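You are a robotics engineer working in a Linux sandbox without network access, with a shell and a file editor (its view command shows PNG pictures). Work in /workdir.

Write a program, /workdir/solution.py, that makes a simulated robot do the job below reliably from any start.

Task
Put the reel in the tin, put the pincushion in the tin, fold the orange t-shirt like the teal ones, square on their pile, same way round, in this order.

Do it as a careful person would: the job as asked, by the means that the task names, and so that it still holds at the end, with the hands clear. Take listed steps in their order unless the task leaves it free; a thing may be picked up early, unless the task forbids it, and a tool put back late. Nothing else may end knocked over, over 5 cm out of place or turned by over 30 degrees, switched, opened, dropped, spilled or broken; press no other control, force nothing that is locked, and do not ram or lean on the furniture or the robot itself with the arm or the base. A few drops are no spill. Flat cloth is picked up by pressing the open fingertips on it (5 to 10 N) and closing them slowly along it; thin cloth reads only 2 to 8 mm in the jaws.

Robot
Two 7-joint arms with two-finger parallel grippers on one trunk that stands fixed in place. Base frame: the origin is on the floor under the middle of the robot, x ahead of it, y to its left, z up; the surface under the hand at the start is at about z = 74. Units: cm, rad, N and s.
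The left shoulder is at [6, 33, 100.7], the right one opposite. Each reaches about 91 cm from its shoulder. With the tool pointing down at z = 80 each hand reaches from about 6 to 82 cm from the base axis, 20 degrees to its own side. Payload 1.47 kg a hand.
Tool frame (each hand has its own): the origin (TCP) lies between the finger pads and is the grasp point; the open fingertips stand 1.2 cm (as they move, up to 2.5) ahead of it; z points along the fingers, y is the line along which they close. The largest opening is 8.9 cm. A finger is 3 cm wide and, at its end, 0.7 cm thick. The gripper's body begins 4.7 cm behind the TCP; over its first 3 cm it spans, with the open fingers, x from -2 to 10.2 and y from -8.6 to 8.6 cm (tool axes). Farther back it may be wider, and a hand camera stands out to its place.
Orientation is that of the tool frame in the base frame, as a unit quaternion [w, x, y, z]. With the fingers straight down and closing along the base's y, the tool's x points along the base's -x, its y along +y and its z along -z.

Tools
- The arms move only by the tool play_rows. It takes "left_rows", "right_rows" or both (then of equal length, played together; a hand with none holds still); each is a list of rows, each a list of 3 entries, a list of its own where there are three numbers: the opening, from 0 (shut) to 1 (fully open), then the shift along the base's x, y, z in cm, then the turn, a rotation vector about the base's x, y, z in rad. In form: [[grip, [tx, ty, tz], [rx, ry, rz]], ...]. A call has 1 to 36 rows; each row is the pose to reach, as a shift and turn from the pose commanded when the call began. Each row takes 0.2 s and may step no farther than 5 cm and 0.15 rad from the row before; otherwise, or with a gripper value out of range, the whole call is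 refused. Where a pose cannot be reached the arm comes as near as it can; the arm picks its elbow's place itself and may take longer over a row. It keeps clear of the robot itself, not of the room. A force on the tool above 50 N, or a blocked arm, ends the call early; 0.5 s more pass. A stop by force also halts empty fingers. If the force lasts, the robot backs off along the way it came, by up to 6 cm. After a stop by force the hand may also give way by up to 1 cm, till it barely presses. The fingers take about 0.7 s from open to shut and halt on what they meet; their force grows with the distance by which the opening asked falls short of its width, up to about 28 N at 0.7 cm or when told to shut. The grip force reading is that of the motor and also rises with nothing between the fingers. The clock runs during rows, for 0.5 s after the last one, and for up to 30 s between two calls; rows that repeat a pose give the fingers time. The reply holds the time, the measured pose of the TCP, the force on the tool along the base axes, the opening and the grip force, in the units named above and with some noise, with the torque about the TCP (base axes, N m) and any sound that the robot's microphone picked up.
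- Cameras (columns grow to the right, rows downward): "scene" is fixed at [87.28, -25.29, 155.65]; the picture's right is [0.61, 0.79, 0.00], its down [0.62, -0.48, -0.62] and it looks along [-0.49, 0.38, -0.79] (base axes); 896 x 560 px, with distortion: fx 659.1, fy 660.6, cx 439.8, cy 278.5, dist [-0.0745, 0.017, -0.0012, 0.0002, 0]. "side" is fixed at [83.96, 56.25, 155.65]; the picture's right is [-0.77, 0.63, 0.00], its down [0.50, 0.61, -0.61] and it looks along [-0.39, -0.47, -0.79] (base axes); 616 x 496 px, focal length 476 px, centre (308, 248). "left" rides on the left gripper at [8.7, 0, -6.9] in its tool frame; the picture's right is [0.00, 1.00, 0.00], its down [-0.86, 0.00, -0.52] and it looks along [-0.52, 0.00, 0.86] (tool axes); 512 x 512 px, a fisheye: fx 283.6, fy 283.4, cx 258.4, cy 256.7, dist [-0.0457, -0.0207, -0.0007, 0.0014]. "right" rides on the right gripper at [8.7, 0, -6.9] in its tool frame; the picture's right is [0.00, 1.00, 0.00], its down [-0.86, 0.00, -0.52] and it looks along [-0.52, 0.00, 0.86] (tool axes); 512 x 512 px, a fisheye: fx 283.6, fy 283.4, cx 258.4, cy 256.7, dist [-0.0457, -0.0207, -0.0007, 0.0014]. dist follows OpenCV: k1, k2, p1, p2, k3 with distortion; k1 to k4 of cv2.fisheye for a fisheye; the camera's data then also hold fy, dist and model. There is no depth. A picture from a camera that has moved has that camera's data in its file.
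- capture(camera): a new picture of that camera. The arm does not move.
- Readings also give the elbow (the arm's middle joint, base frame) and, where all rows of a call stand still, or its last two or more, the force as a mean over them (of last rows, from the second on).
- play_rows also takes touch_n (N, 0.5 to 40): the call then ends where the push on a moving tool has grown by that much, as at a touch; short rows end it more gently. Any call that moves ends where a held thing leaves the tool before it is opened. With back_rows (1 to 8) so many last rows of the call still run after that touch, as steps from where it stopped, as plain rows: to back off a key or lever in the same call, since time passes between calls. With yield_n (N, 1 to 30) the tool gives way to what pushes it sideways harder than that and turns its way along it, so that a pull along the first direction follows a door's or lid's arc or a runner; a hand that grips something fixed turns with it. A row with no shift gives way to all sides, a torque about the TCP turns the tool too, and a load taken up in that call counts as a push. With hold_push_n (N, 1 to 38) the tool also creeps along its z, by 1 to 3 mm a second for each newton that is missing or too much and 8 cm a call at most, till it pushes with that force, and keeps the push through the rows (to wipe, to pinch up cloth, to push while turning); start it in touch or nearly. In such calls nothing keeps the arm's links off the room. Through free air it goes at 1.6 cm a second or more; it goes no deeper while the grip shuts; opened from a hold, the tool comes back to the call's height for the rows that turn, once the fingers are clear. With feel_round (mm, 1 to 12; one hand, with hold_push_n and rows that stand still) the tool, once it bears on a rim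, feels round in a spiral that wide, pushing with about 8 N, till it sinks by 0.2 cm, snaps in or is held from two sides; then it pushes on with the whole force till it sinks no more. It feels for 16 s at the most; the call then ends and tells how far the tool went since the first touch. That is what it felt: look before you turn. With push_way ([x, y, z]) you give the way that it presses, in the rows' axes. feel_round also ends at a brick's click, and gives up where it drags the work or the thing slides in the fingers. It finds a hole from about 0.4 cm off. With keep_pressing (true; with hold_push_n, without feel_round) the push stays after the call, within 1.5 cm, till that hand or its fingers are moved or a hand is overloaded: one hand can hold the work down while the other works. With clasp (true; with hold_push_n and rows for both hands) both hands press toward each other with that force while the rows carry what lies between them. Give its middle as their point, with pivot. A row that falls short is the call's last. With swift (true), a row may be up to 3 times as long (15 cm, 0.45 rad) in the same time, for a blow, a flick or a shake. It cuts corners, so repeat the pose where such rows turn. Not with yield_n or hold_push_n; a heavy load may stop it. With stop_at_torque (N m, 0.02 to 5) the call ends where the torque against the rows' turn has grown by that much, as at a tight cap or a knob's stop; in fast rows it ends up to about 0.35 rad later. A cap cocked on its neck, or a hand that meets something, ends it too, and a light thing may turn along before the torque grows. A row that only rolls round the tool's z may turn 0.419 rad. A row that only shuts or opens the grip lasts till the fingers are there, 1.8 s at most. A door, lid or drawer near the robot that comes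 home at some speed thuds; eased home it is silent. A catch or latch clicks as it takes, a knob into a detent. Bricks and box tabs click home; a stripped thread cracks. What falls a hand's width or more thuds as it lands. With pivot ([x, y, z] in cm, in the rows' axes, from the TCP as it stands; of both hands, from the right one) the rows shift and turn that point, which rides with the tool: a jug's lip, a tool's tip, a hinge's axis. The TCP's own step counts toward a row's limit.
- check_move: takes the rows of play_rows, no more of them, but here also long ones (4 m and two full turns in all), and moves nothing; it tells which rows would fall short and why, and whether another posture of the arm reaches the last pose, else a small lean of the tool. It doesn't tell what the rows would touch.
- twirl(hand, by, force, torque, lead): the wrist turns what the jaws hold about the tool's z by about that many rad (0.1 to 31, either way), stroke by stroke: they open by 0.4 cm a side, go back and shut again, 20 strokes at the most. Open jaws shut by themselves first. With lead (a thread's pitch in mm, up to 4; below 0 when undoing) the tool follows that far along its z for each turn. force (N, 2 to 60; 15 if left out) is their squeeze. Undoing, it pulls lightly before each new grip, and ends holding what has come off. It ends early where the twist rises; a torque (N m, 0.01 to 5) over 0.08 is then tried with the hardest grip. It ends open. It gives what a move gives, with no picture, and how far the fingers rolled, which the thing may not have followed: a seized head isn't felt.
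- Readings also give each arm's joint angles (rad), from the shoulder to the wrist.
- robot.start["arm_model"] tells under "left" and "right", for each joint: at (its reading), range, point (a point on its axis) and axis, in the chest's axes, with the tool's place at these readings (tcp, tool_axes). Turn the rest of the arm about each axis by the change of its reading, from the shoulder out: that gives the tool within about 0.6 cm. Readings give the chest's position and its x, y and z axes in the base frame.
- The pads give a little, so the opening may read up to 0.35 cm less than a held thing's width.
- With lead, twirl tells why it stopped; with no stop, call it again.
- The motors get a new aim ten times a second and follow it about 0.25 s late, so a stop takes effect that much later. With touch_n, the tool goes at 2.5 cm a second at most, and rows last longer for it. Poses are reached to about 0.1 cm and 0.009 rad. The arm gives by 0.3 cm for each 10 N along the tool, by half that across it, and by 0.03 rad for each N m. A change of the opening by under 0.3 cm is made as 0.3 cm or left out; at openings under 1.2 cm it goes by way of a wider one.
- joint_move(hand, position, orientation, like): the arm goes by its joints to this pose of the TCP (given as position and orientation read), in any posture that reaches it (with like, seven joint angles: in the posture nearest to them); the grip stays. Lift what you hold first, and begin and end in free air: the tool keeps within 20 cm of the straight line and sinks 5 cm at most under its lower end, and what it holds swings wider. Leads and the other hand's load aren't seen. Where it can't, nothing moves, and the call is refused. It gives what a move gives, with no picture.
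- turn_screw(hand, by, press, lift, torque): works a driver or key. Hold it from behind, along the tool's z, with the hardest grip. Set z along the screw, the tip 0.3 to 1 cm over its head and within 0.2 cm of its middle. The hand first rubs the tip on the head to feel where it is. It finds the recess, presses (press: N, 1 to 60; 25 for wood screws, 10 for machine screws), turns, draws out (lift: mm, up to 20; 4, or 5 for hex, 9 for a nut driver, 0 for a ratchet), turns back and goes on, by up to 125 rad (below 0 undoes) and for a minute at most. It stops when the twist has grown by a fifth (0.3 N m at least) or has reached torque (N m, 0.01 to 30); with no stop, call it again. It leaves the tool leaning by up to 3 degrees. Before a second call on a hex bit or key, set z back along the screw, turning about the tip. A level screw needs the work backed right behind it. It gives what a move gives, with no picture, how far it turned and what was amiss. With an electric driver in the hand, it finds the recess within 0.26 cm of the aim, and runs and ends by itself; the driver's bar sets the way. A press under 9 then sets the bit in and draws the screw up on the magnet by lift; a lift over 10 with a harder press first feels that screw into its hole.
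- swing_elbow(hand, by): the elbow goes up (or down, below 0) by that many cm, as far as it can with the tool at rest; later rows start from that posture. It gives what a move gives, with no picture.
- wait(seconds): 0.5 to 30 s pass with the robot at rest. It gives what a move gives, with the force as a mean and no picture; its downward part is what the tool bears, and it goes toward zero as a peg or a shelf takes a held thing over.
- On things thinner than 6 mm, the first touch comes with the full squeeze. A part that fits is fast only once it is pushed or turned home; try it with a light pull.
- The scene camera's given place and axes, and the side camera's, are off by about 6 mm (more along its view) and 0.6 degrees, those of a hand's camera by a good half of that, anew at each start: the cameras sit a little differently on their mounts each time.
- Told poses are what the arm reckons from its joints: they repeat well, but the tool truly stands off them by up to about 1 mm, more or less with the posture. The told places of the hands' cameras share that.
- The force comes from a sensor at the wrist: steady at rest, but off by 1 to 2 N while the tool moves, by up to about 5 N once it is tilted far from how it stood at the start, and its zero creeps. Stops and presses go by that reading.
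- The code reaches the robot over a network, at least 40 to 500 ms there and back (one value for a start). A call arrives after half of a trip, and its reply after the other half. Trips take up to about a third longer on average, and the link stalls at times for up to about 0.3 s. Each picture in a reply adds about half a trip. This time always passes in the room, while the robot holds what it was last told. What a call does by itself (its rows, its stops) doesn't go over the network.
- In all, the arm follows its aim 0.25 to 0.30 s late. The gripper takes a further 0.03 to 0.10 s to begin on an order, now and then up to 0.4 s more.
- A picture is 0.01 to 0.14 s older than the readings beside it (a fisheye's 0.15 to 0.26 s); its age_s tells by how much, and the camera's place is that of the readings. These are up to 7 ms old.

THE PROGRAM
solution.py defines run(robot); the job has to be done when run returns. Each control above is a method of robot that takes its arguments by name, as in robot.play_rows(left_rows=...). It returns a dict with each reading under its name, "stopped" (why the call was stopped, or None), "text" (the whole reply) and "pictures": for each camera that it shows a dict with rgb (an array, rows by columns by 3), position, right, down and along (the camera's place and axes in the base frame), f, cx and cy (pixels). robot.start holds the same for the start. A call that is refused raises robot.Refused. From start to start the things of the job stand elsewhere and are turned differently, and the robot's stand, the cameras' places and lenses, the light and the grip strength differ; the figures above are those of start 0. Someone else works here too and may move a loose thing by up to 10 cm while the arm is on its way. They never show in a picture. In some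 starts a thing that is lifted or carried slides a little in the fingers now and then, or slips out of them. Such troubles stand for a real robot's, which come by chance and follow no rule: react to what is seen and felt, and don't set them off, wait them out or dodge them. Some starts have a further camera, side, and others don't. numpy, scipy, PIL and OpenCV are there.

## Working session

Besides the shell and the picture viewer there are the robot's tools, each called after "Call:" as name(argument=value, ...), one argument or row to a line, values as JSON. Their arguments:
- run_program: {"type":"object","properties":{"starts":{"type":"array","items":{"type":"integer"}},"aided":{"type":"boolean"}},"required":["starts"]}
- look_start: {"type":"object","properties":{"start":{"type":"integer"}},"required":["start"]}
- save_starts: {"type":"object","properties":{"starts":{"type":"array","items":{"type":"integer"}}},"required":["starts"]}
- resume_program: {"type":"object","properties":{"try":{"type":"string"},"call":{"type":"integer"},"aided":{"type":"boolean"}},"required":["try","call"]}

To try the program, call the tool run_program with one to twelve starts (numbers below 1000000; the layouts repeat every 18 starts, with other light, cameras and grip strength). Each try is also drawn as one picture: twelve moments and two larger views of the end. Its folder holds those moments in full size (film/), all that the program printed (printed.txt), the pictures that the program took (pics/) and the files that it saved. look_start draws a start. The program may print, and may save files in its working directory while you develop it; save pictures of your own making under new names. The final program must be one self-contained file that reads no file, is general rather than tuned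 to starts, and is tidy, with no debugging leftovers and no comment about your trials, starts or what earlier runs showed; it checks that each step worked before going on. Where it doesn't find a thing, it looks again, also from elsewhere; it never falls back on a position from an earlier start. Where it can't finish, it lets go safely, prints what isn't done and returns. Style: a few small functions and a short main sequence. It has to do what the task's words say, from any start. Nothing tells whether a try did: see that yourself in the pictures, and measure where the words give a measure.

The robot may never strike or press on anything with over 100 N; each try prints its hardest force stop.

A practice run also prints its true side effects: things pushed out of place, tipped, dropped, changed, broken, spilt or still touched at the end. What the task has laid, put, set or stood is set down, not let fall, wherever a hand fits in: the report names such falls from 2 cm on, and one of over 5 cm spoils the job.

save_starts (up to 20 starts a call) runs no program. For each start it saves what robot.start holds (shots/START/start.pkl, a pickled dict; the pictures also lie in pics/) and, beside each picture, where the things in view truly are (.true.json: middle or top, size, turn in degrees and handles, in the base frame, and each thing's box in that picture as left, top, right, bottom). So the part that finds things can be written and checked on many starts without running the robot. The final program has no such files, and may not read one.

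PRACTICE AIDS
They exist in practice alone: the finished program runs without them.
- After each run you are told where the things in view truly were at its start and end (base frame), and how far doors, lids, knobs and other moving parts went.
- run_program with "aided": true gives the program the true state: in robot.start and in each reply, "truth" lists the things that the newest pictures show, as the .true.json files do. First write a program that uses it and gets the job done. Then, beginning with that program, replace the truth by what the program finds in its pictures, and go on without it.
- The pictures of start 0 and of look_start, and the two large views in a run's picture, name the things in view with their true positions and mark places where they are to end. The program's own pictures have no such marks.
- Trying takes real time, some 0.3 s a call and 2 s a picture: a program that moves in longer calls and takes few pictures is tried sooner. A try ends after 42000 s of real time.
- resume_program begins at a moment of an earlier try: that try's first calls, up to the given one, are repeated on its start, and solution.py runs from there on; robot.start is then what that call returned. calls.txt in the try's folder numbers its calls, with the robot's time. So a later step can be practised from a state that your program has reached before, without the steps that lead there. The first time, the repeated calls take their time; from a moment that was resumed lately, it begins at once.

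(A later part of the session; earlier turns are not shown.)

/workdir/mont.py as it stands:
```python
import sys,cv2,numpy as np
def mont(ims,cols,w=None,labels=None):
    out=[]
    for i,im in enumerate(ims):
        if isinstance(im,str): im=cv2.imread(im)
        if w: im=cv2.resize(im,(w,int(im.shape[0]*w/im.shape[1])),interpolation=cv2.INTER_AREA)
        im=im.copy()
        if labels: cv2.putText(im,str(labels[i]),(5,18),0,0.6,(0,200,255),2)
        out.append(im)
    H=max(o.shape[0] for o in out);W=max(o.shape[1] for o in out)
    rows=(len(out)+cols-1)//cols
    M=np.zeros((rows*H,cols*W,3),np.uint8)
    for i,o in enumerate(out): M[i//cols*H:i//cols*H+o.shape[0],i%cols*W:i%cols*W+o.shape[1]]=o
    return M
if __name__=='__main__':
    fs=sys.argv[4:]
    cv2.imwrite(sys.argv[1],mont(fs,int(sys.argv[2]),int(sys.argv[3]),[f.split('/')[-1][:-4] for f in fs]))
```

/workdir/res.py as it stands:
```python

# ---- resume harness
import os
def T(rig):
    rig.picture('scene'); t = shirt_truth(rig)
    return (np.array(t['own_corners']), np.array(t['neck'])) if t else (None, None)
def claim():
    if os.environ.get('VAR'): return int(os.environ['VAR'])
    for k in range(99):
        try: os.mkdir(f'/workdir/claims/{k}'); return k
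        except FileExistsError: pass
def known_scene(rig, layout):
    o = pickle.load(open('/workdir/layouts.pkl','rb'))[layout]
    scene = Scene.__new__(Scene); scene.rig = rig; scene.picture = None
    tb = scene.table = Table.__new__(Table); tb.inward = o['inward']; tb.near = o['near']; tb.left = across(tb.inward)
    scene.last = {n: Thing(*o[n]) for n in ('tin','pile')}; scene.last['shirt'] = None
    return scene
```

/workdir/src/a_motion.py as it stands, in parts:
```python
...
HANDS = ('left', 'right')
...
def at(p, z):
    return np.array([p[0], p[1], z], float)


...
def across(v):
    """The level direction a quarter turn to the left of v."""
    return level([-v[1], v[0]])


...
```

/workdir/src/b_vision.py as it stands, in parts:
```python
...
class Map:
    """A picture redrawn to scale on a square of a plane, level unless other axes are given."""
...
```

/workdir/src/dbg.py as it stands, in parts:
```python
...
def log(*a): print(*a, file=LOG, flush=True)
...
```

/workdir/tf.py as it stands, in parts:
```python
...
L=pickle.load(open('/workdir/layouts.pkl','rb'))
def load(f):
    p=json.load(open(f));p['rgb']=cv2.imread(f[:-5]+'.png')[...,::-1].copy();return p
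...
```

View /workdir/view/a.png

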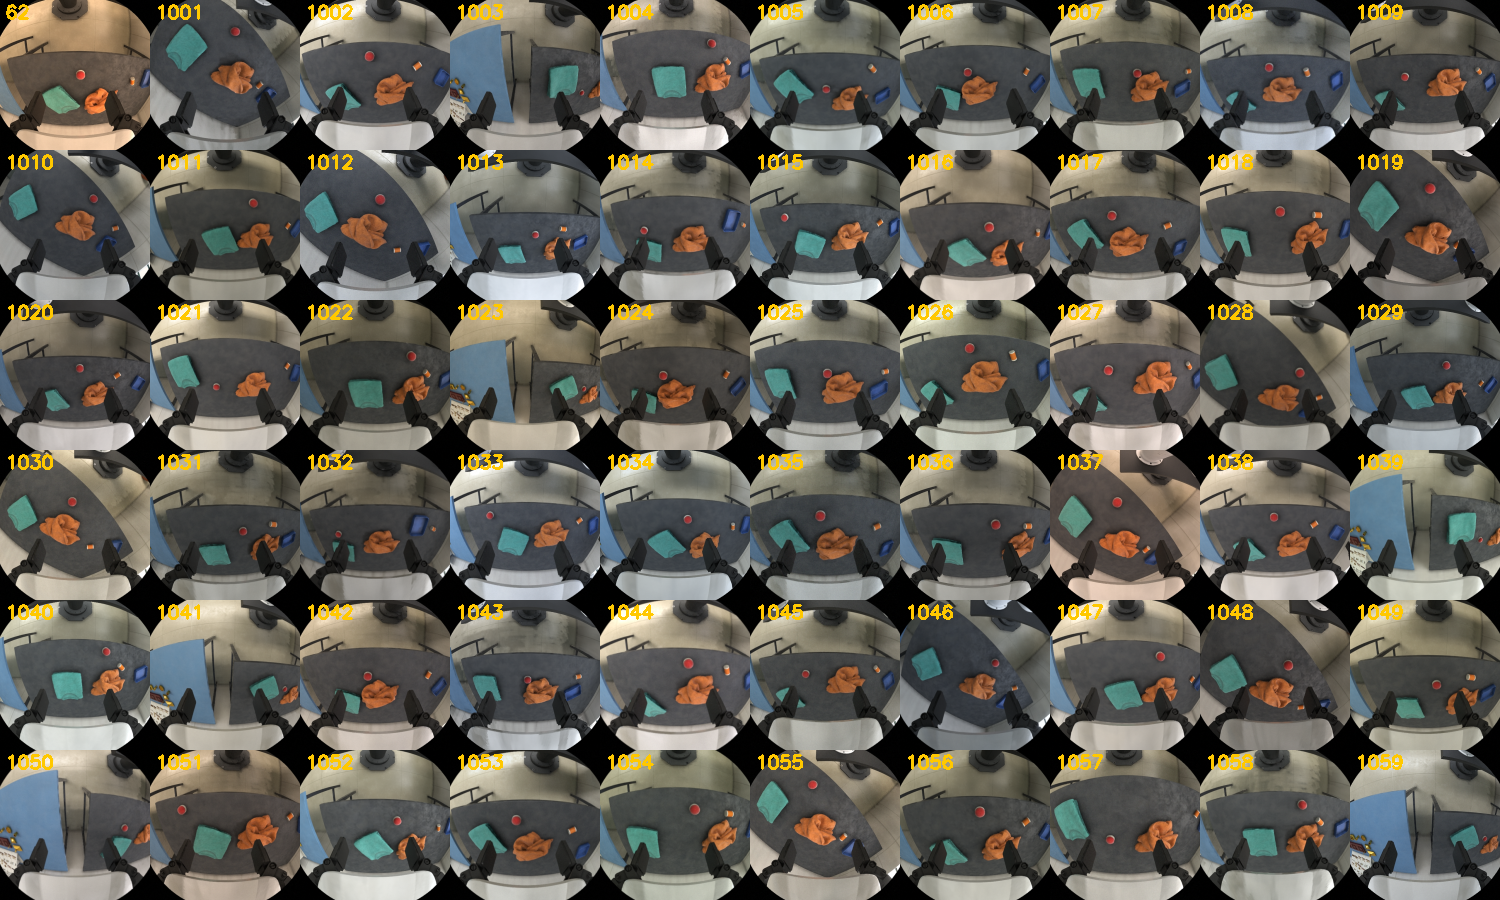

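View /workdir/view/b.png

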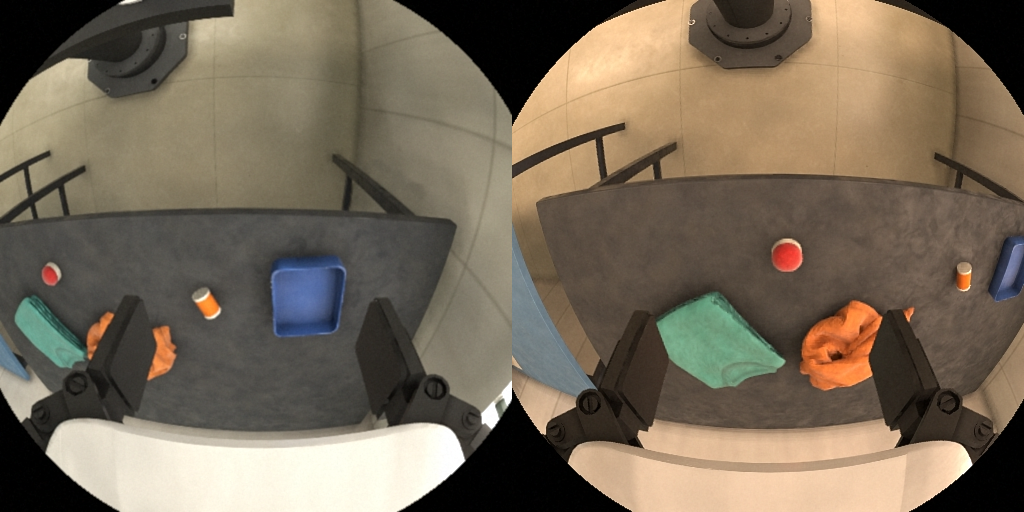

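```bash
cd /workdir; cat > twb.py <<'E'
from tf import *
R=[]
for i in [62]+list(range(18))+list(range(1001,1060)):
    D=pickle.load(open(f'shots/{i}/start.pkl','rb'));o=L[i%18]
    for h in HANDS:
        p=dict(D['pictures'][h],jaws=8.88);rgb=p['rgb'].astype(float)
        v=Map(p,at(o['pile'][0]+15*across(o['inward']),74),30,.5);d=v.points@o['inward']-o['near'];s=(v.points-o['pile'][0])@across(o['inward'])
        m=v.seen&(d>3)&(d<50)&(s>-10)&(v.saturation<.35)
        if m.sum()<300: continue
        t=v.rgb[m].astype(float);t=t[t.sum(1)<np.percentile(t.sum(1),80)].mean(0)
        w=rgb[485:505,200:312].reshape(-1,3).mean(0);f=np.r_[rgb[345:385,118:140].reshape(-1,3),rgb[345:385,378:400].reshape(-1,3)].mean(0)
        R.append([i,*t,*w,*f])
R=np.array(R);print(len(R))
def ch(x):return np.log(x[:,[0,2]]/x[:,[1]])
t,w,f=ch(R[:,1:4]),ch(R[:,4:7]),ch(R[:,7:10])
print('table',t.mean(0).round(3),t.std(0).round(3),t.min(0).round(2),t.max(0).round(2))
for n,x in(('white',w),('finger',f),('both',(w+f)/2)): e=t-x;print(n,e.mean(0).round(3),e.std(0).round(3),np.abs(e-e.mean(0)).max(0).round(3))
print('bright',[np.percentile(R[:,k],[0,5,50,95,100]).round() for k in(2,5,8)])
E
python3 twb.py; python3 - <<'E'
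from tf import *
# steadiness within a run
for r in ('019_start62','019_start58'):
  for h in('left','right'):
    o=[]
    for f in sorted(glob.glob(f'runs/{r}/c*_{h}.png'))[::2]:
        rgb=cv2.imread(f)[...,::-1].astype(float);w=rgb[485:505,200:312].reshape(-1,3).mean(0);o.append('%d/%.2f/%.2f'%(w[1],w[0]/w[1],w[2]/w[1]))
    print(r,h,*o[:11])
E
```

```text
156
table [-0.015  0.009] [0.041 0.045] [-0.12 -0.17] [0.12 0.12]
white [-0.021  0.039] [0.01  0.011] [0.033 0.033]
finger [-0.021  0.048] [0.015 0.014] [0.064 0.036]
both [-0.021  0.043] [0.009 0.008] [0.043 0.025]
bright [array([ 50.,  54.,  65.,  78., 102.]), array([123., 144., 188., 233., 251.]), array([22., 28., 36., 45., 61.])]
019_start62 left 225/1.03/0.92 212/1.04/0.92 230/1.04/0.92 254/1.00/1.00 254/1.00/0.99 168/1.03/0.91 175/1.03/0.91 248/1.02/0.96 254/1.00/0.99 148/1.01/0.90 156/1.01/0.91
019_start62 right 203/1.16/0.84 188/1.16/0.83 238/1.07/0.85 183/1.17/0.83 163/1.15/0.82
019_start58 left 221/0.98/1.02 141/0.97/1.00
019_start58 right 243/1.00/1.00 193/1.00/1.00 215/1.00/1.00 220/1.00/1.00 214/1.00/1.00 162/1.00/0.99 182/1.00/0.99 245/1.00/1.00 213/1.00/1.01 150/1.00/0.95 143/1.00/0.95
```

```bash
cd /workdir; ls; wc -l src/*; cat build.sh
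```

```text
build.sh
cam.py
claims
dry.py
dryres.py
exp.py
fake.py
kin.py
lay.py
layouts.pkl
layouts.py
lib0.py
lib1.py
log.txt
mont.py
old
ortho.py
pics
post.py
res.py
runs
seq.py
seq2.py
shots
solution.py
src
st2.py
stage.py
start0
t.py
t2.py
t3.py
tf.py
tf2.py
tr.py
tr2.py
ttab.py
tv.py
twb.py
view
which.py
  336 src/a_motion.py
  212 src/b_vision.py
  171 src/c_tin.py
  271 src/d_shape.py
   90 src/dbg.py
  248 src/e_air.py
  175 src/f_fold.py
   71 src/g_pile.py
   61 src/z_main.py
 1635 total
#!/bin/bash
# build.sh exp|res|dbg|final
cd /workdir
if [ "$1" = exp ]; then cat src/[a-z]_*.py which.py src/dbg.py exp.py > solution.py
elif [ "$1" = res ]; then cat src/[a-z]_*.py which.py src/dbg.py res.py exp.py > solution.py; rm -rf claims; mkdir claims; chmod 777 claims
elif [ "$1" = dbg ]; then cat src/[a-z]_*.py src/dbg.py > solution.py
else cat src/[a-z]_*.py > solution.py; fi
python3 -c "import ast;ast.parse(open('/workdir/solution.py').read())"
```

```bash
cd /workdir; cat src/a_motion.py src/b_vision.py
```

```text
"""Put the reel and the pincushion in the tin, then fold the orange t-shirt onto the teal pile.

Lengths are in cm in the base frame; tilts and rolls are in degrees.
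"""
from contextlib import suppress
from itertools import product

import cv2
import numpy as np
from scipy import ndimage
from scipy.optimize import least_squares
from scipy.spatial.transform import Rotation as Rot

HANDS = ('left', 'right')
OTHER = {'left': 'right', 'right': 'left'}
SIDE = {'left': 1, 'right': -1}
SHOULDER = {h: np.array([6., 33. * SIDE[h], 100.7]) for h in HANDS}
UP = np.array([0., 0., 1.])
TABLE = 74.          # height of the table top
OPEN = 8.88          # widest opening of the jaws
TIPS = 2.4           # how far nearly shut fingertips stand ahead of the TCP
REACH = 63.          # farthest that the wrist is taken from the shoulder


class Failed(Exception):
    """A step didn't work."""


# ---------------------------------------------------------------- geometry

def unit(v):
    v = np.asarray(v, float)
    return v / (np.linalg.norm(v) + 1e-12)


def at(p, z):
    return np.array([p[0], p[1], z], float)


def level(v):
    return unit(at(v, 0))


def across(v):
    """The level direction a quarter turn to the left of v."""
    return level([-v[1], v[0]])


def turned(v, degrees):
    return Rot.from_rotvec(UP * np.radians(degrees)).apply(v)


def angle(a, b):
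    """By how many degrees the level direction b lies to the left of a."""
    return np.degrees(np.arctan2(across(a) @ b, level(a) @ b))


def gap(a, b):
    return float(np.hypot(a[0] - b[0], a[1] - b[1]))


def outward(hand, p):
    return level(at(p, 0) - SHOULDER[hand])


def nearest_hand(*points):
    return min(HANDS, key=lambda h: max(gap(p, SHOULDER[h]) for p in points))


def handiest(*points):
    """The hand that is least stretched or cramped at the points."""
    return min(HANDS, key=lambda h: max(abs(gap(p, SHOULDER[h]) - 55) for p in points))


def wrist_axes(hand, p, z):
    """Tool axes for the direction z with the last joint in mid range: camera outside or on top."""
    x = unit(np.cross(z, across(outward(hand, p - 24.7 * z))))
    return np.stack([x, np.cross(z, x), z], 1)


def wrist(hand, p, z):
    """The wrist's place as seen from the shoulder."""
    return p - 24.7 * z - 7.6 * wrist_axes(hand, p, z)[:, 0] - SHOULDER[hand]


def lean(way, tilt):
    return np.sin(np.radians(tilt)) * level(way) - np.cos(np.radians(tilt)) * UP


def at_ease(hand, p, z):
    """Whether the arm is neither stretched nor cramped with the tool at p, pointing along z."""
    w = wrist(hand, p, z)
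    return 28 < np.linalg.norm(w) < REACH and w @ outward(hand, p) > 22


def least_tilt(hand, p, way, wish=0):
    """The lean toward way that is nearest to wish and leaves the arm at ease, or None."""
    tilts = sorted(range(-44, 91, 2), key=lambda t: abs(t - wish))
    return next((tilt for tilt in tilts if at_ease(hand, p, lean(way, tilt))), None)


def rolled(hand, p, z, roll):
    return Rot.from_matrix(wrist_axes(hand, p, z)) * Rot.from_rotvec([0, 0, np.radians(roll)])


def roll_of(hand, p, turn):
    axes = turn.as_matrix()
    x = wrist_axes(hand, p, axes[:, 2]).T @ axes[:, 0]
    return np.degrees(np.arctan2(x[1], x[0]))


def facing(hand, p, tilt=0):
    """Tool orientation at p that leans away from the shoulder by tilt, or as the reach needs it."""
    needed = least_tilt(hand, p, outward(hand, p), tilt)
    if needed is None:
        needed = 60 if gap(p, SHOULDER[hand]) > 50 else -44
    return rolled(hand, p, lean(outward(hand, p), needed), 0)


def squared(hand, p, camera, way, tilt=0):
    """Orientation with the camera on the given side, leaning toward way by tilt or as the reach needs it."""
    needed = least_tilt(hand, p, way, tilt)
    if needed is None:
        return None
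    z = lean(way, needed)
    x = Rot.from_rotvec(across(way) * -np.radians(needed)).apply(level(camera))
    return Rot.from_matrix(np.stack([x, np.cross(z, x), z], 1))


def beside(hand, p, closing):
    """The camera's side, away from the shoulder, for jaws that close along the given line."""
    return across(closing) * (1 if across(closing) @ outward(hand, p) >= 0 else -1)


def upright(hand, p, closing, tilt=0):
    """Orientation with both fingertips level, closing along the given line, leaning only for reach."""
    way = beside(hand, p, closing)
    return squared(hand, p, way, way, tilt)


def slanted(hand, p, camera, scoop=0, paired=False):
    """Orientation with its x near the camera's way and the tool pointing to the left of that by about scoop, or None.

    Paired with the other hand, the wrist never leans toward it.
    """
    camera, side, wish = level(camera), across(camera), np.degrees(np.arcsin(unit(camera)[2]))
    tilts = [tilt for tilt in range(-24, 71, 3) if not paired or (tilt - wish) * camera[1] * SIDE[hand] < 1]
    for slope, tilt in sorted(product(range(-60, 61, 3), tilts), key=lambda t: 2.5 * abs(t[0] - scoop) + abs(t[1] - wish)):
        down = lean(side, slope)
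        z = np.cos(np.radians(tilt)) * down + np.sin(np.radians(tilt)) * camera
        if at_ease(hand, p, z):
            y = np.cross(down, camera)
            return Rot.from_matrix(np.stack([np.cross(y, z), y, z], 1))
    return None


def in_reach(hand, p, turn):
    """The pose, leant outward about the fingertips if the arm would not reach it otherwise."""
    tips, nudge = p + TIPS * turn.apply(UP), Rot.from_rotvec(across(outward(hand, p)) * -.02)
    for _ in range(50):
        stretch = [np.linalg.norm(wrist(hand, p, t.apply(UP))) for t in (turn, nudge * turn)]
        if stretch[0] < REACH + .5 or stretch[1] > stretch[0]:
            break
        turn = nudge * turn
        p = tips - TIPS * turn.apply(UP)
    return p, turn


def tips_at(p, turn, clearance):
    """The TCP's place when the nearly shut fingertips are so far above the table at p."""
    x, y, z = turn.as_matrix().T
    knuckles = .6 + 5.8 * abs(y[2]) - 7 * abs(z[2])
    return at(p, TABLE + max(clearance + .8 * abs(x[2]) + .7 * abs(y[2]), knuckles)) - TIPS * z


def carrying(hand, p, clearance, camera):
    """A waypoint with the fingertips so far above p, or as near as they get, and the camera on the given side."""
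    way = outward(hand, p)
    for back in range(40):
        turn = squared(hand, at(p - back * way, TABLE + clearance + TIPS), camera, way)
        if turn is not None:
            return tips_at(p - back * way, turn, clearance), turn, None
    raise Failed('a place is out of reach')


def touching(hand, p, clearance, camera, scoop=0, paired=False):
    """Like carrying, but with both fingertips level, or the left-pointing slope given by scoop, where reach allows."""
    turn = slanted(hand, at(p, TABLE + clearance + TIPS), camera, scoop, paired)
    return carrying(hand, p, clearance, camera) if turn is None else (tips_at(p, turn, clearance), turn, None)


def elbow_up(hand, p, tilt):
    """Joint angles for p with the elbow on top and the tool leaning outward."""
    way = outward(hand, p)
    w = wrist(hand, p, lean(way, tilt))
    upper, fore = 29.77, 35.13
    bend = np.arccos(np.clip((w @ w - upper ** 2 - fore ** 2) / (2 * upper * fore), -1, 1))
    q2 = np.arctan2(w @ way, w[2]) - np.arctan2(fore * np.sin(bend), upper + fore * np.cos(bend)) - .177
    q4 = bend + .4
    return [-SIDE[hand] * np.arctan2(way[1], way[0]), q2, 0., q4, 0., np.pi - np.radians(tilt) - q2 - q4, 0.]


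def between(hand, a, b, t):
    """The pose at the share t of the way from a to b, with lean and roll blended as the arm sees them."""
    def plane(p):
        return np.stack([outward(hand, p), across(outward(hand, p)), UP], 1)

    p = a[0] + (b[0] - a[0]) * t
    za, zb = (plane(pose[0]).T @ pose[1].apply(UP) for pose in (a, b))
    ra, rb = roll_of(hand, a[0], a[1]), roll_of(hand, b[0], b[1])
    return p, rolled(hand, p, plane(p) @ unit(za + (zb - za) * t), ra + (rb - ra) * t), a[2] + (b[2] - a[2]) * t


# ---------------------------------------------------------------- the robot

class Rig:
    """Moves the hands through waypoints (place, orientation, opening in cm); None keeps a value."""

    def __init__(self, robot):
        self.robot = robot
        self.state = dict(robot.start)
        self.jaws = {h: 0. if robot.start[h + '_finger_force'] > 8 else self.opening(h) for h in HANDS}

    def call(self, tool, **arguments):
        reply = getattr(self.robot, tool)(**arguments)
        self.state.update(reply)
        return reply

    def place(self, hand):
        return np.array(self.state[hand + '_position'], float)

    def turn(self, hand):
        return Rot.from_quat(np.roll(self.state[hand + '_orientation'], -1))

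    def opening(self, hand):
        return self.state[hand + '_opening']

    def force(self, hand):
        return np.array(self.state[hand + '_contact_force'], float)

    def picture(self, camera):
        picture = dict(self.call('capture', camera=camera)['pictures'][camera])
        picture['jaws'] = self.opening(camera) if camera in HANDS else None
        return picture

    def unwind(self):
        """Take both empty hands by the joints to where their elbows are up and their wrists in mid range."""
        low = [hand for hand in HANDS if self.place(hand)[2] < TABLE + 20]
        if low:
            self.move({hand: (at(self.place(hand), TABLE + 22), None, None) for hand in low})
        for hand in HANDS:
            p = np.array([48., 27. * SIDE[hand], 108.])
            turn = rolled(hand, p, lean(outward(hand, p), 24), 0)
            self.call('joint_move', hand=hand, position=p.tolist(), orientation=np.roll(turn.as_quat(), 1).tolist(),
                      like=[float(q) for q in elbow_up(hand, p, 24)])

    def untwist(self, busy=()):
        """Unwind if an upper arm has turned so far that its elbow could swing out; an arm that withdraws does so sooner."""
        twisted = [abs(self.state[hand + '_joint angles'][2]) > (1.5 if hand in busy else .65) for hand in HANDS]
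        if any(twisted) and all(self.jaws.values()):
            with suppress(self.robot.Refused):
                self.unwind()

    def raise_elbow(self, hand):
        """Bring the elbow back on top if it has drifted to a side."""
        way = level(wrist(hand, self.place(hand), self.turn(hand).apply(UP)))
        if abs((np.array(self.state[hand + '_elbow']) - SHOULDER[hand]) @ across(way)) > 8:
            self.call('swing_elbow', hand=hand, by=10)

    def _rows(self, ways, step, turn):
        now = {h: (self.place(h), self.turn(h), self.jaws[h]) for h in ways}
        poses = {h: [now[h]] for h in ways}
        for k in range(max(map(len, ways.values()))):
            aims, count = {}, 1
            for hand, way in ways.items():
                point = way[k] if k < len(way) else (None, None, None)
                p, aim, jaws = (old if new is None else new for old, new in zip(now[hand], point))
                aims[hand] = (*in_reach(hand, p, aim), jaws)
                count = max(count, *point[3:], int(np.ceil(np.linalg.norm(aims[hand][0] - now[hand][0]) / step)))
            for _ in range(8):
                legs = {h: [now[h]] + [between(h, now[h], aims[h], (i + 1) / count) for i in range(count)] for h in ways}
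                widest = max((b[1] * a[1].inv()).magnitude() for leg in legs.values() for a, b in zip(leg, leg[1:]))
                if widest <= turn:
                    break
                count = min(max(count + 1, int(count * widest / turn)), 72)
            for hand in ways:
                poses[hand] += legs[hand][1:]
            now = aims
        return poses

    def move(self, ways, step=4.8, **options):
        """Play the waypoints of one or both hands; a fourth entry is a leg's least number of rows.

        Returns True if the hands got there without a stop.
        """
        ways = {h: way if isinstance(way, list) else [way] for h, way in ways.items()}
        poses = self._rows(ways, step, .43 if options.get('swift') else .143)
        for first in range(0, max(map(len, poses.values())) - 1, 36):
            rows = {}
            for hand, path in poses.items():
                p0, turn0, _ = path[first]
                part = path[first + 1:first + 37]
                rows[hand + '_rows'] = [[float(np.clip(jaws / OPEN, 0, 1)), (p - p0).tolist(),
                                         (turn * turn0.inv()).as_rotvec().tolist()] for p, turn, jaws in part]
                self.jaws[hand] = part[-1][2]
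            if self.call('play_rows', **rows, **options)['stopped']:
                return False
        return all(np.linalg.norm(self.place(h) - poses[h][-1][0]) < 1.5 for h in ways)

    def travel(self, hand, p, turn, jaws=None):
        """Waypoints that take a hand to p over everything on the table."""
        here, safe = self.place(hand), TABLE + 15
        way = [(at(here, safe), None, None)] if here[2] < safe - 2 and gap(here, p) > 4 else []
        if p[2] < safe - 2 and gap(here, p) > 4:
            way.append((at(p, safe), turn, jaws))
        return way + [(p, turn, jaws)]

    def rest(self, hand):
        """Waypoints that take a hand out of the other's way."""
        p = np.array([37., 36. if hand == 'left' else -44., 120.])
        return self.travel(hand, p, facing(hand, p), OPEN)

    def reach(self, aims):
        """Take hands to their aims (place, orientation, opening); a hand without one, which is empty, makes room."""
        self.untwist(aims)
        ways = {hand: self.travel(hand, *aim) for hand, aim in aims.items()}
        for hand, aim in aims.items():
            other = OTHER[hand]
            if other not in aims and gap(self.place(other), self.rest(other)[-1][0]) > 5:
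                ways[other] = self.rest(other)
                if gap(self.place(other), aim[0]) < 35:
                    ways[hand] = [(None, None, None)] * len(ways[other]) + ways[hand]
        arrived = self.move(ways)
        for hand in ways:
            self.raise_elbow(hand)
        return arrived

# ---------------------------------------------------------------- seeing

HUES = {'orange': (12, 34, .4), 'red': (-15, 11, .42), 'blue': (205, 245, .33), 'teal': (150, 192, .25),
        'yellow': (36, 70, .25)}     # from, to, least saturation


def project(picture, points):
    """Pixel columns and rows of points, and whether the camera has a free view of them."""
    axes = np.array([picture['right'], picture['down'], picture['along']], 'f4')
    x, y, z = np.moveaxis((points - np.array(picture['position'])).astype('f4') @ axes.T, -1, 0)
    k = picture.get('dist', np.zeros(5))
    if picture.get('model') == 'fisheye':
        r = np.hypot(x, y) + 1e-6
        theta = np.arctan2(r, z)
        scale = theta * np.polyval([*k[3::-1], 1], theta ** 2) / r
        u, v = x * scale, y * scale
        between_fingers = (np.abs(u) < .29) & (v < .5) & ((picture.get('jaws') or 0) > 8.5)
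        free = (theta < 1.) & ((v < .06) | between_fingers)
    else:
        u, v = x / np.maximum(z, 1), y / np.maximum(z, 1)
        r2 = np.minimum(u * u + v * v, 2)
        scale = np.polyval([k[4], k[1], k[0], 1], r2)
        u, v, free = u * scale, v * scale, (z > 1) & (r2 < 1.2)
    u, v = u * picture['f'] + picture['cx'], v * picture.get('fy', picture['f']) + picture['cy']
    height, width = picture['rgb'].shape[:2]
    return u.astype('f4'), v.astype('f4'), free & (u > 1) & (v > 1) & (u < width - 2) & (v < height - 2)


class Map:
    """A picture redrawn to scale on a square of a plane, level unless other axes are given."""

    def __init__(self, picture, middle, half, cell, rows=(1, 0, 0), columns=(0, 1, 0)):
        self.cell, self.axes = cell, np.array([rows, columns], float)
        self.origin = middle - half * self.axes.sum(0)
        size = int(2 * half / cell) + 1
        self.points = self.spot(np.moveaxis(np.indices((size, size)), 0, -1))
        u, v, self.seen = project(picture, self.points)
        self.rgb = cv2.remap(picture['rgb'], u, v, cv2.INTER_LINEAR)
        hsv = cv2.cvtColor(cv2.blur(self.rgb.astype('f4') / 255, (2, 2)), cv2.COLOR_RGB2HSV)
        self.hue, self.saturation, self.value = (hsv[..., 0] + 30) % 360 - 30, hsv[..., 1], hsv[..., 2]

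    def spot(self, index):
        return self.origin + np.asarray(index) @ self.axes * self.cell

    def sample(self, image, points):
        index = (points - self.origin) @ self.axes.T / self.cell
        return ndimage.map_coordinates(image.astype('f4'), np.moveaxis(index, -1, 0), order=1)

    def colour(self, name):
        low, high, strength = HUES[name]
        return (self.hue > low) & (self.hue < high) & (self.saturation > strength) & (self.value > .1) & self.seen

    def morph(self, mask, operation, width):
        size = int(width / self.cell) | 1
        disc = cv2.getStructuringElement(cv2.MORPH_ELLIPSE, (size, size))
        return cv2.morphologyEx(mask.astype('u1'), operation, disc) > 0

    def area(self, mask):
        return mask.sum() * self.cell ** 2

    def blobs(self, mask, least, most=np.inf):
        """The filled patches of a mask with an area in the given range, largest first."""
        labels, _ = ndimage.label(ndimage.binary_fill_holes(mask))
        areas = np.bincount(labels.ravel()) * self.cell ** 2
        return [labels == i for i in np.argsort(-areas) if i and least < areas[i] < most]

    def whole(self, mask):
        """Whether a patch lies entirely within what was seen."""
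        rim = ndimage.binary_dilation(mask, iterations=2)
        return self.seen[rim].all() and not (rim[[0, -1]].any() or rim[:, [0, -1]].any())

    def box(self, mask):
        """Middle, long direction, length and width of the smallest rectangle round a patch."""
        middle, (a, b), turn = cv2.minAreaRect(np.argwhere(mask).astype('f4'))
        turn = np.radians(turn if a >= b else turn + 90)
        return Thing(self.spot(middle), np.array([np.cos(turn), np.sin(turn)]) @ self.axes,
                     (max(a, b) + .5) * self.cell, (min(a, b) + .5) * self.cell)


class Thing:
    """A rectangle on the table."""

    def __init__(self, middle, way, length, width):
        self.middle, self.way, self.length, self.width = middle, way, length, width

    def distance(self, points):
        """How far points lie outside the rectangle (below 0: inside)."""
        offset = points - self.middle
        along = np.abs(offset @ self.way) - self.length / 2
        side = np.abs(offset @ across(self.way)) - self.width / 2
        return np.hypot(np.maximum(along, 0), np.maximum(side, 0)) + np.minimum(np.maximum(along, side), 0)

    def outline(self):
        grid = np.linspace(-.5, .5, 5)
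        return np.array([self.middle + a * self.length * self.way + b * self.width * across(self.way)
                         for a in grid for b in grid if .5 in (abs(a), abs(b))])


def brightness_steps(picture):
    """Places in the table's plane where bright meets dark, each with the way to the dark side."""
    view = Map(picture, np.array([50, -15, TABLE]), 80, .5)
    slope = np.stack(np.gradient(cv2.GaussianBlur(np.log(view.value + .03), (0, 0), 1.5)), -1)
    steep = np.linalg.norm(slope, axis=-1)
    strong = ndimage.binary_erosion(view.seen, iterations=5) & (steep > .035) & ~view.morph(
        view.saturation > .4, cv2.MORPH_DILATE, 4)
    return np.hstack([view.points[strong][:, :2], -slope[strong] / steep[strong][:, None]])


def longest_step(steps, way):
    """The weight and the place along way of the longest straight step that gets darker that way."""
    votes, places = np.histogram(steps[steps[:, 2:] @ way[:2] > .97, :2] @ way[:2], np.arange(28, 70, .5))
    votes = ndimage.gaussian_filter1d(votes.astype(float), 2)
    return votes.max(), places[votes.argmax()] + .25


class Table:
    """The table's near edge: the longest straight step from bright floor to dark top."""

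    def __init__(self, pictures):
        steps = np.concatenate([brightness_steps(picture) for picture in pictures])
        ways = [turned([1, 0, 0], degrees) for degrees in np.arange(-65, 65.1, .5)]
        self.inward = max(ways, key=lambda way: longest_step(steps, way)[0])
        self.left = across(self.inward)
        weight, self.near = longest_step(steps, self.inward)
        if not weight:
            raise Failed("the table's edge was not found")

    def free_to_right(self, picture, p):
        """How far to the right of the teal pile at p the dark top is seen to go on."""
        view = Map(picture, self.spot(p @ self.left - 28, 30), 28, .5, rows=-self.left, columns=self.inward)
        least = view.rgb.min(-1)
        band = view.seen & (self.depth(view.points) < 32) & ~view.morph(view.colour('teal'), cv2.MORPH_DILATE, 3)
        dark = band & (least < 1.3 * np.median(least[:32][band[:32]]))
        return 12 + view.cell * np.argmax(np.r_[dark.sum(1) <= .7 * band.sum(1), True][24:])

    def depth(self, points):
        return points @ self.inward - self.near

    def spot(self, sideways, depth, height=0.):
        return self.left * sideways + self.inward * (self.near + depth) + UP * (TABLE + height)

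    def covers(self, points):
        return (self.depth(points) > -2) & (self.depth(points) < 66)


def see_small(view, on_table, colour):
    """The reel (orange, with pale ends) or the pincushion (red, on a pale base)."""
    coloured = view.colour(colour) & on_table
    if colour == 'red':
        found = view.blobs(view.morph(coloured, cv2.MORPH_OPEN, 1.2), 5, 30)
    else:
        least = view.rgb.min(-1)
        pale = (least > 1.35 * np.median(least[on_table & view.seen])) & on_table
        shirt = view.morph(view.morph(coloured, cv2.MORPH_CLOSE, .6), cv2.MORPH_OPEN, 5)
        coloured &= ~view.morph(shirt, cv2.MORPH_DILATE, 1)
        pale &= view.morph(coloured, cv2.MORPH_DILATE, 2)
        found = view.blobs(view.morph(view.morph(coloured | pale, cv2.MORPH_CLOSE, .6), cv2.MORPH_OPEN, 1.6), 5, 30)
        found = [b for b in found if view.area(b & pale) > .35 and view.area(b & coloured) > 2]
        found.sort(key=lambda b: -view.area(b & pale))
    return next((view.box(b) for b in found if view.whole(b)), None)


def see_tin(view, on_table):
    mask = view.morph(view.colour('blue') & on_table, cv2.MORPH_CLOSE, 1.5)
    found = view.blobs(view.morph(mask, cv2.MORPH_OPEN, .8), 90, 280)
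    return next((view.box(b) for b in found if view.whole(b)), None)


def see_pile(view, on_table):
    """The teal pile, with its direction toward the collar."""
    found = view.blobs(view.morph(view.colour('teal') & on_table, cv2.MORPH_OPEN, 2), 250, 800)
    if not found or not view.whole(found[0]):
        return None
    pile = view.box(found[0])
    shade = np.log(view.value + .03)
    marks = np.abs(ndimage.gaussian_filter(shade, .3 / view.cell) - ndimage.gaussian_filter(shade, 1. / view.cell))
    ends = [Thing(pile.middle + sign * 5.5 * pile.way, pile.way, 6, 11).distance(view.points) < 0 for sign in (1, -1)]
    if marks[ends[1]].mean() > marks[ends[0]].mean():
        pile.way = -pile.way
    return pile


def see_shirt(view, on_table, colours=('orange',)):
    """The largest patch of cloth in the given colours, or None."""
    mask = view.morph(np.any([view.colour(name) for name in colours], axis=0) & on_table, cv2.MORPH_CLOSE, .8)
    found = view.blobs(view.morph(mask, cv2.MORPH_OPEN, .8), 120)
    return found[0] if found else None


def see_heap(view, on_table):
    mask = see_shirt(view, on_table)
    return view.box(mask) if mask is not None and view.whole(mask) else None


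SEEN_AT = {'reel': 1.6, 'pincushion': 2.2, 'tin': 3.2, 'pile': 4., 'shirt': 1.}    # height of each outline


def see(name, picture, table, near=None):
    """Find a thing in a picture, near a given place or anywhere on the table; None if it isn't there."""
    z = TABLE + SEEN_AT[name]
    if near is None:
        view = Map(picture, at(picture['position'], z), 55, .25)
    else:
        view = Map(picture, at(near, z), 34 if name in ('pile', 'shirt') else 22, .15)
    on_table = table.covers(view.points) & view.seen
    if not on_table.any():
        return None
    if name in ('reel', 'pincushion'):
        return see_small(view, on_table, 'orange' if name == 'reel' else 'red')
    return {'tin': see_tin, 'pile': see_pile, 'shirt': see_heap}[name](view, on_table)
```

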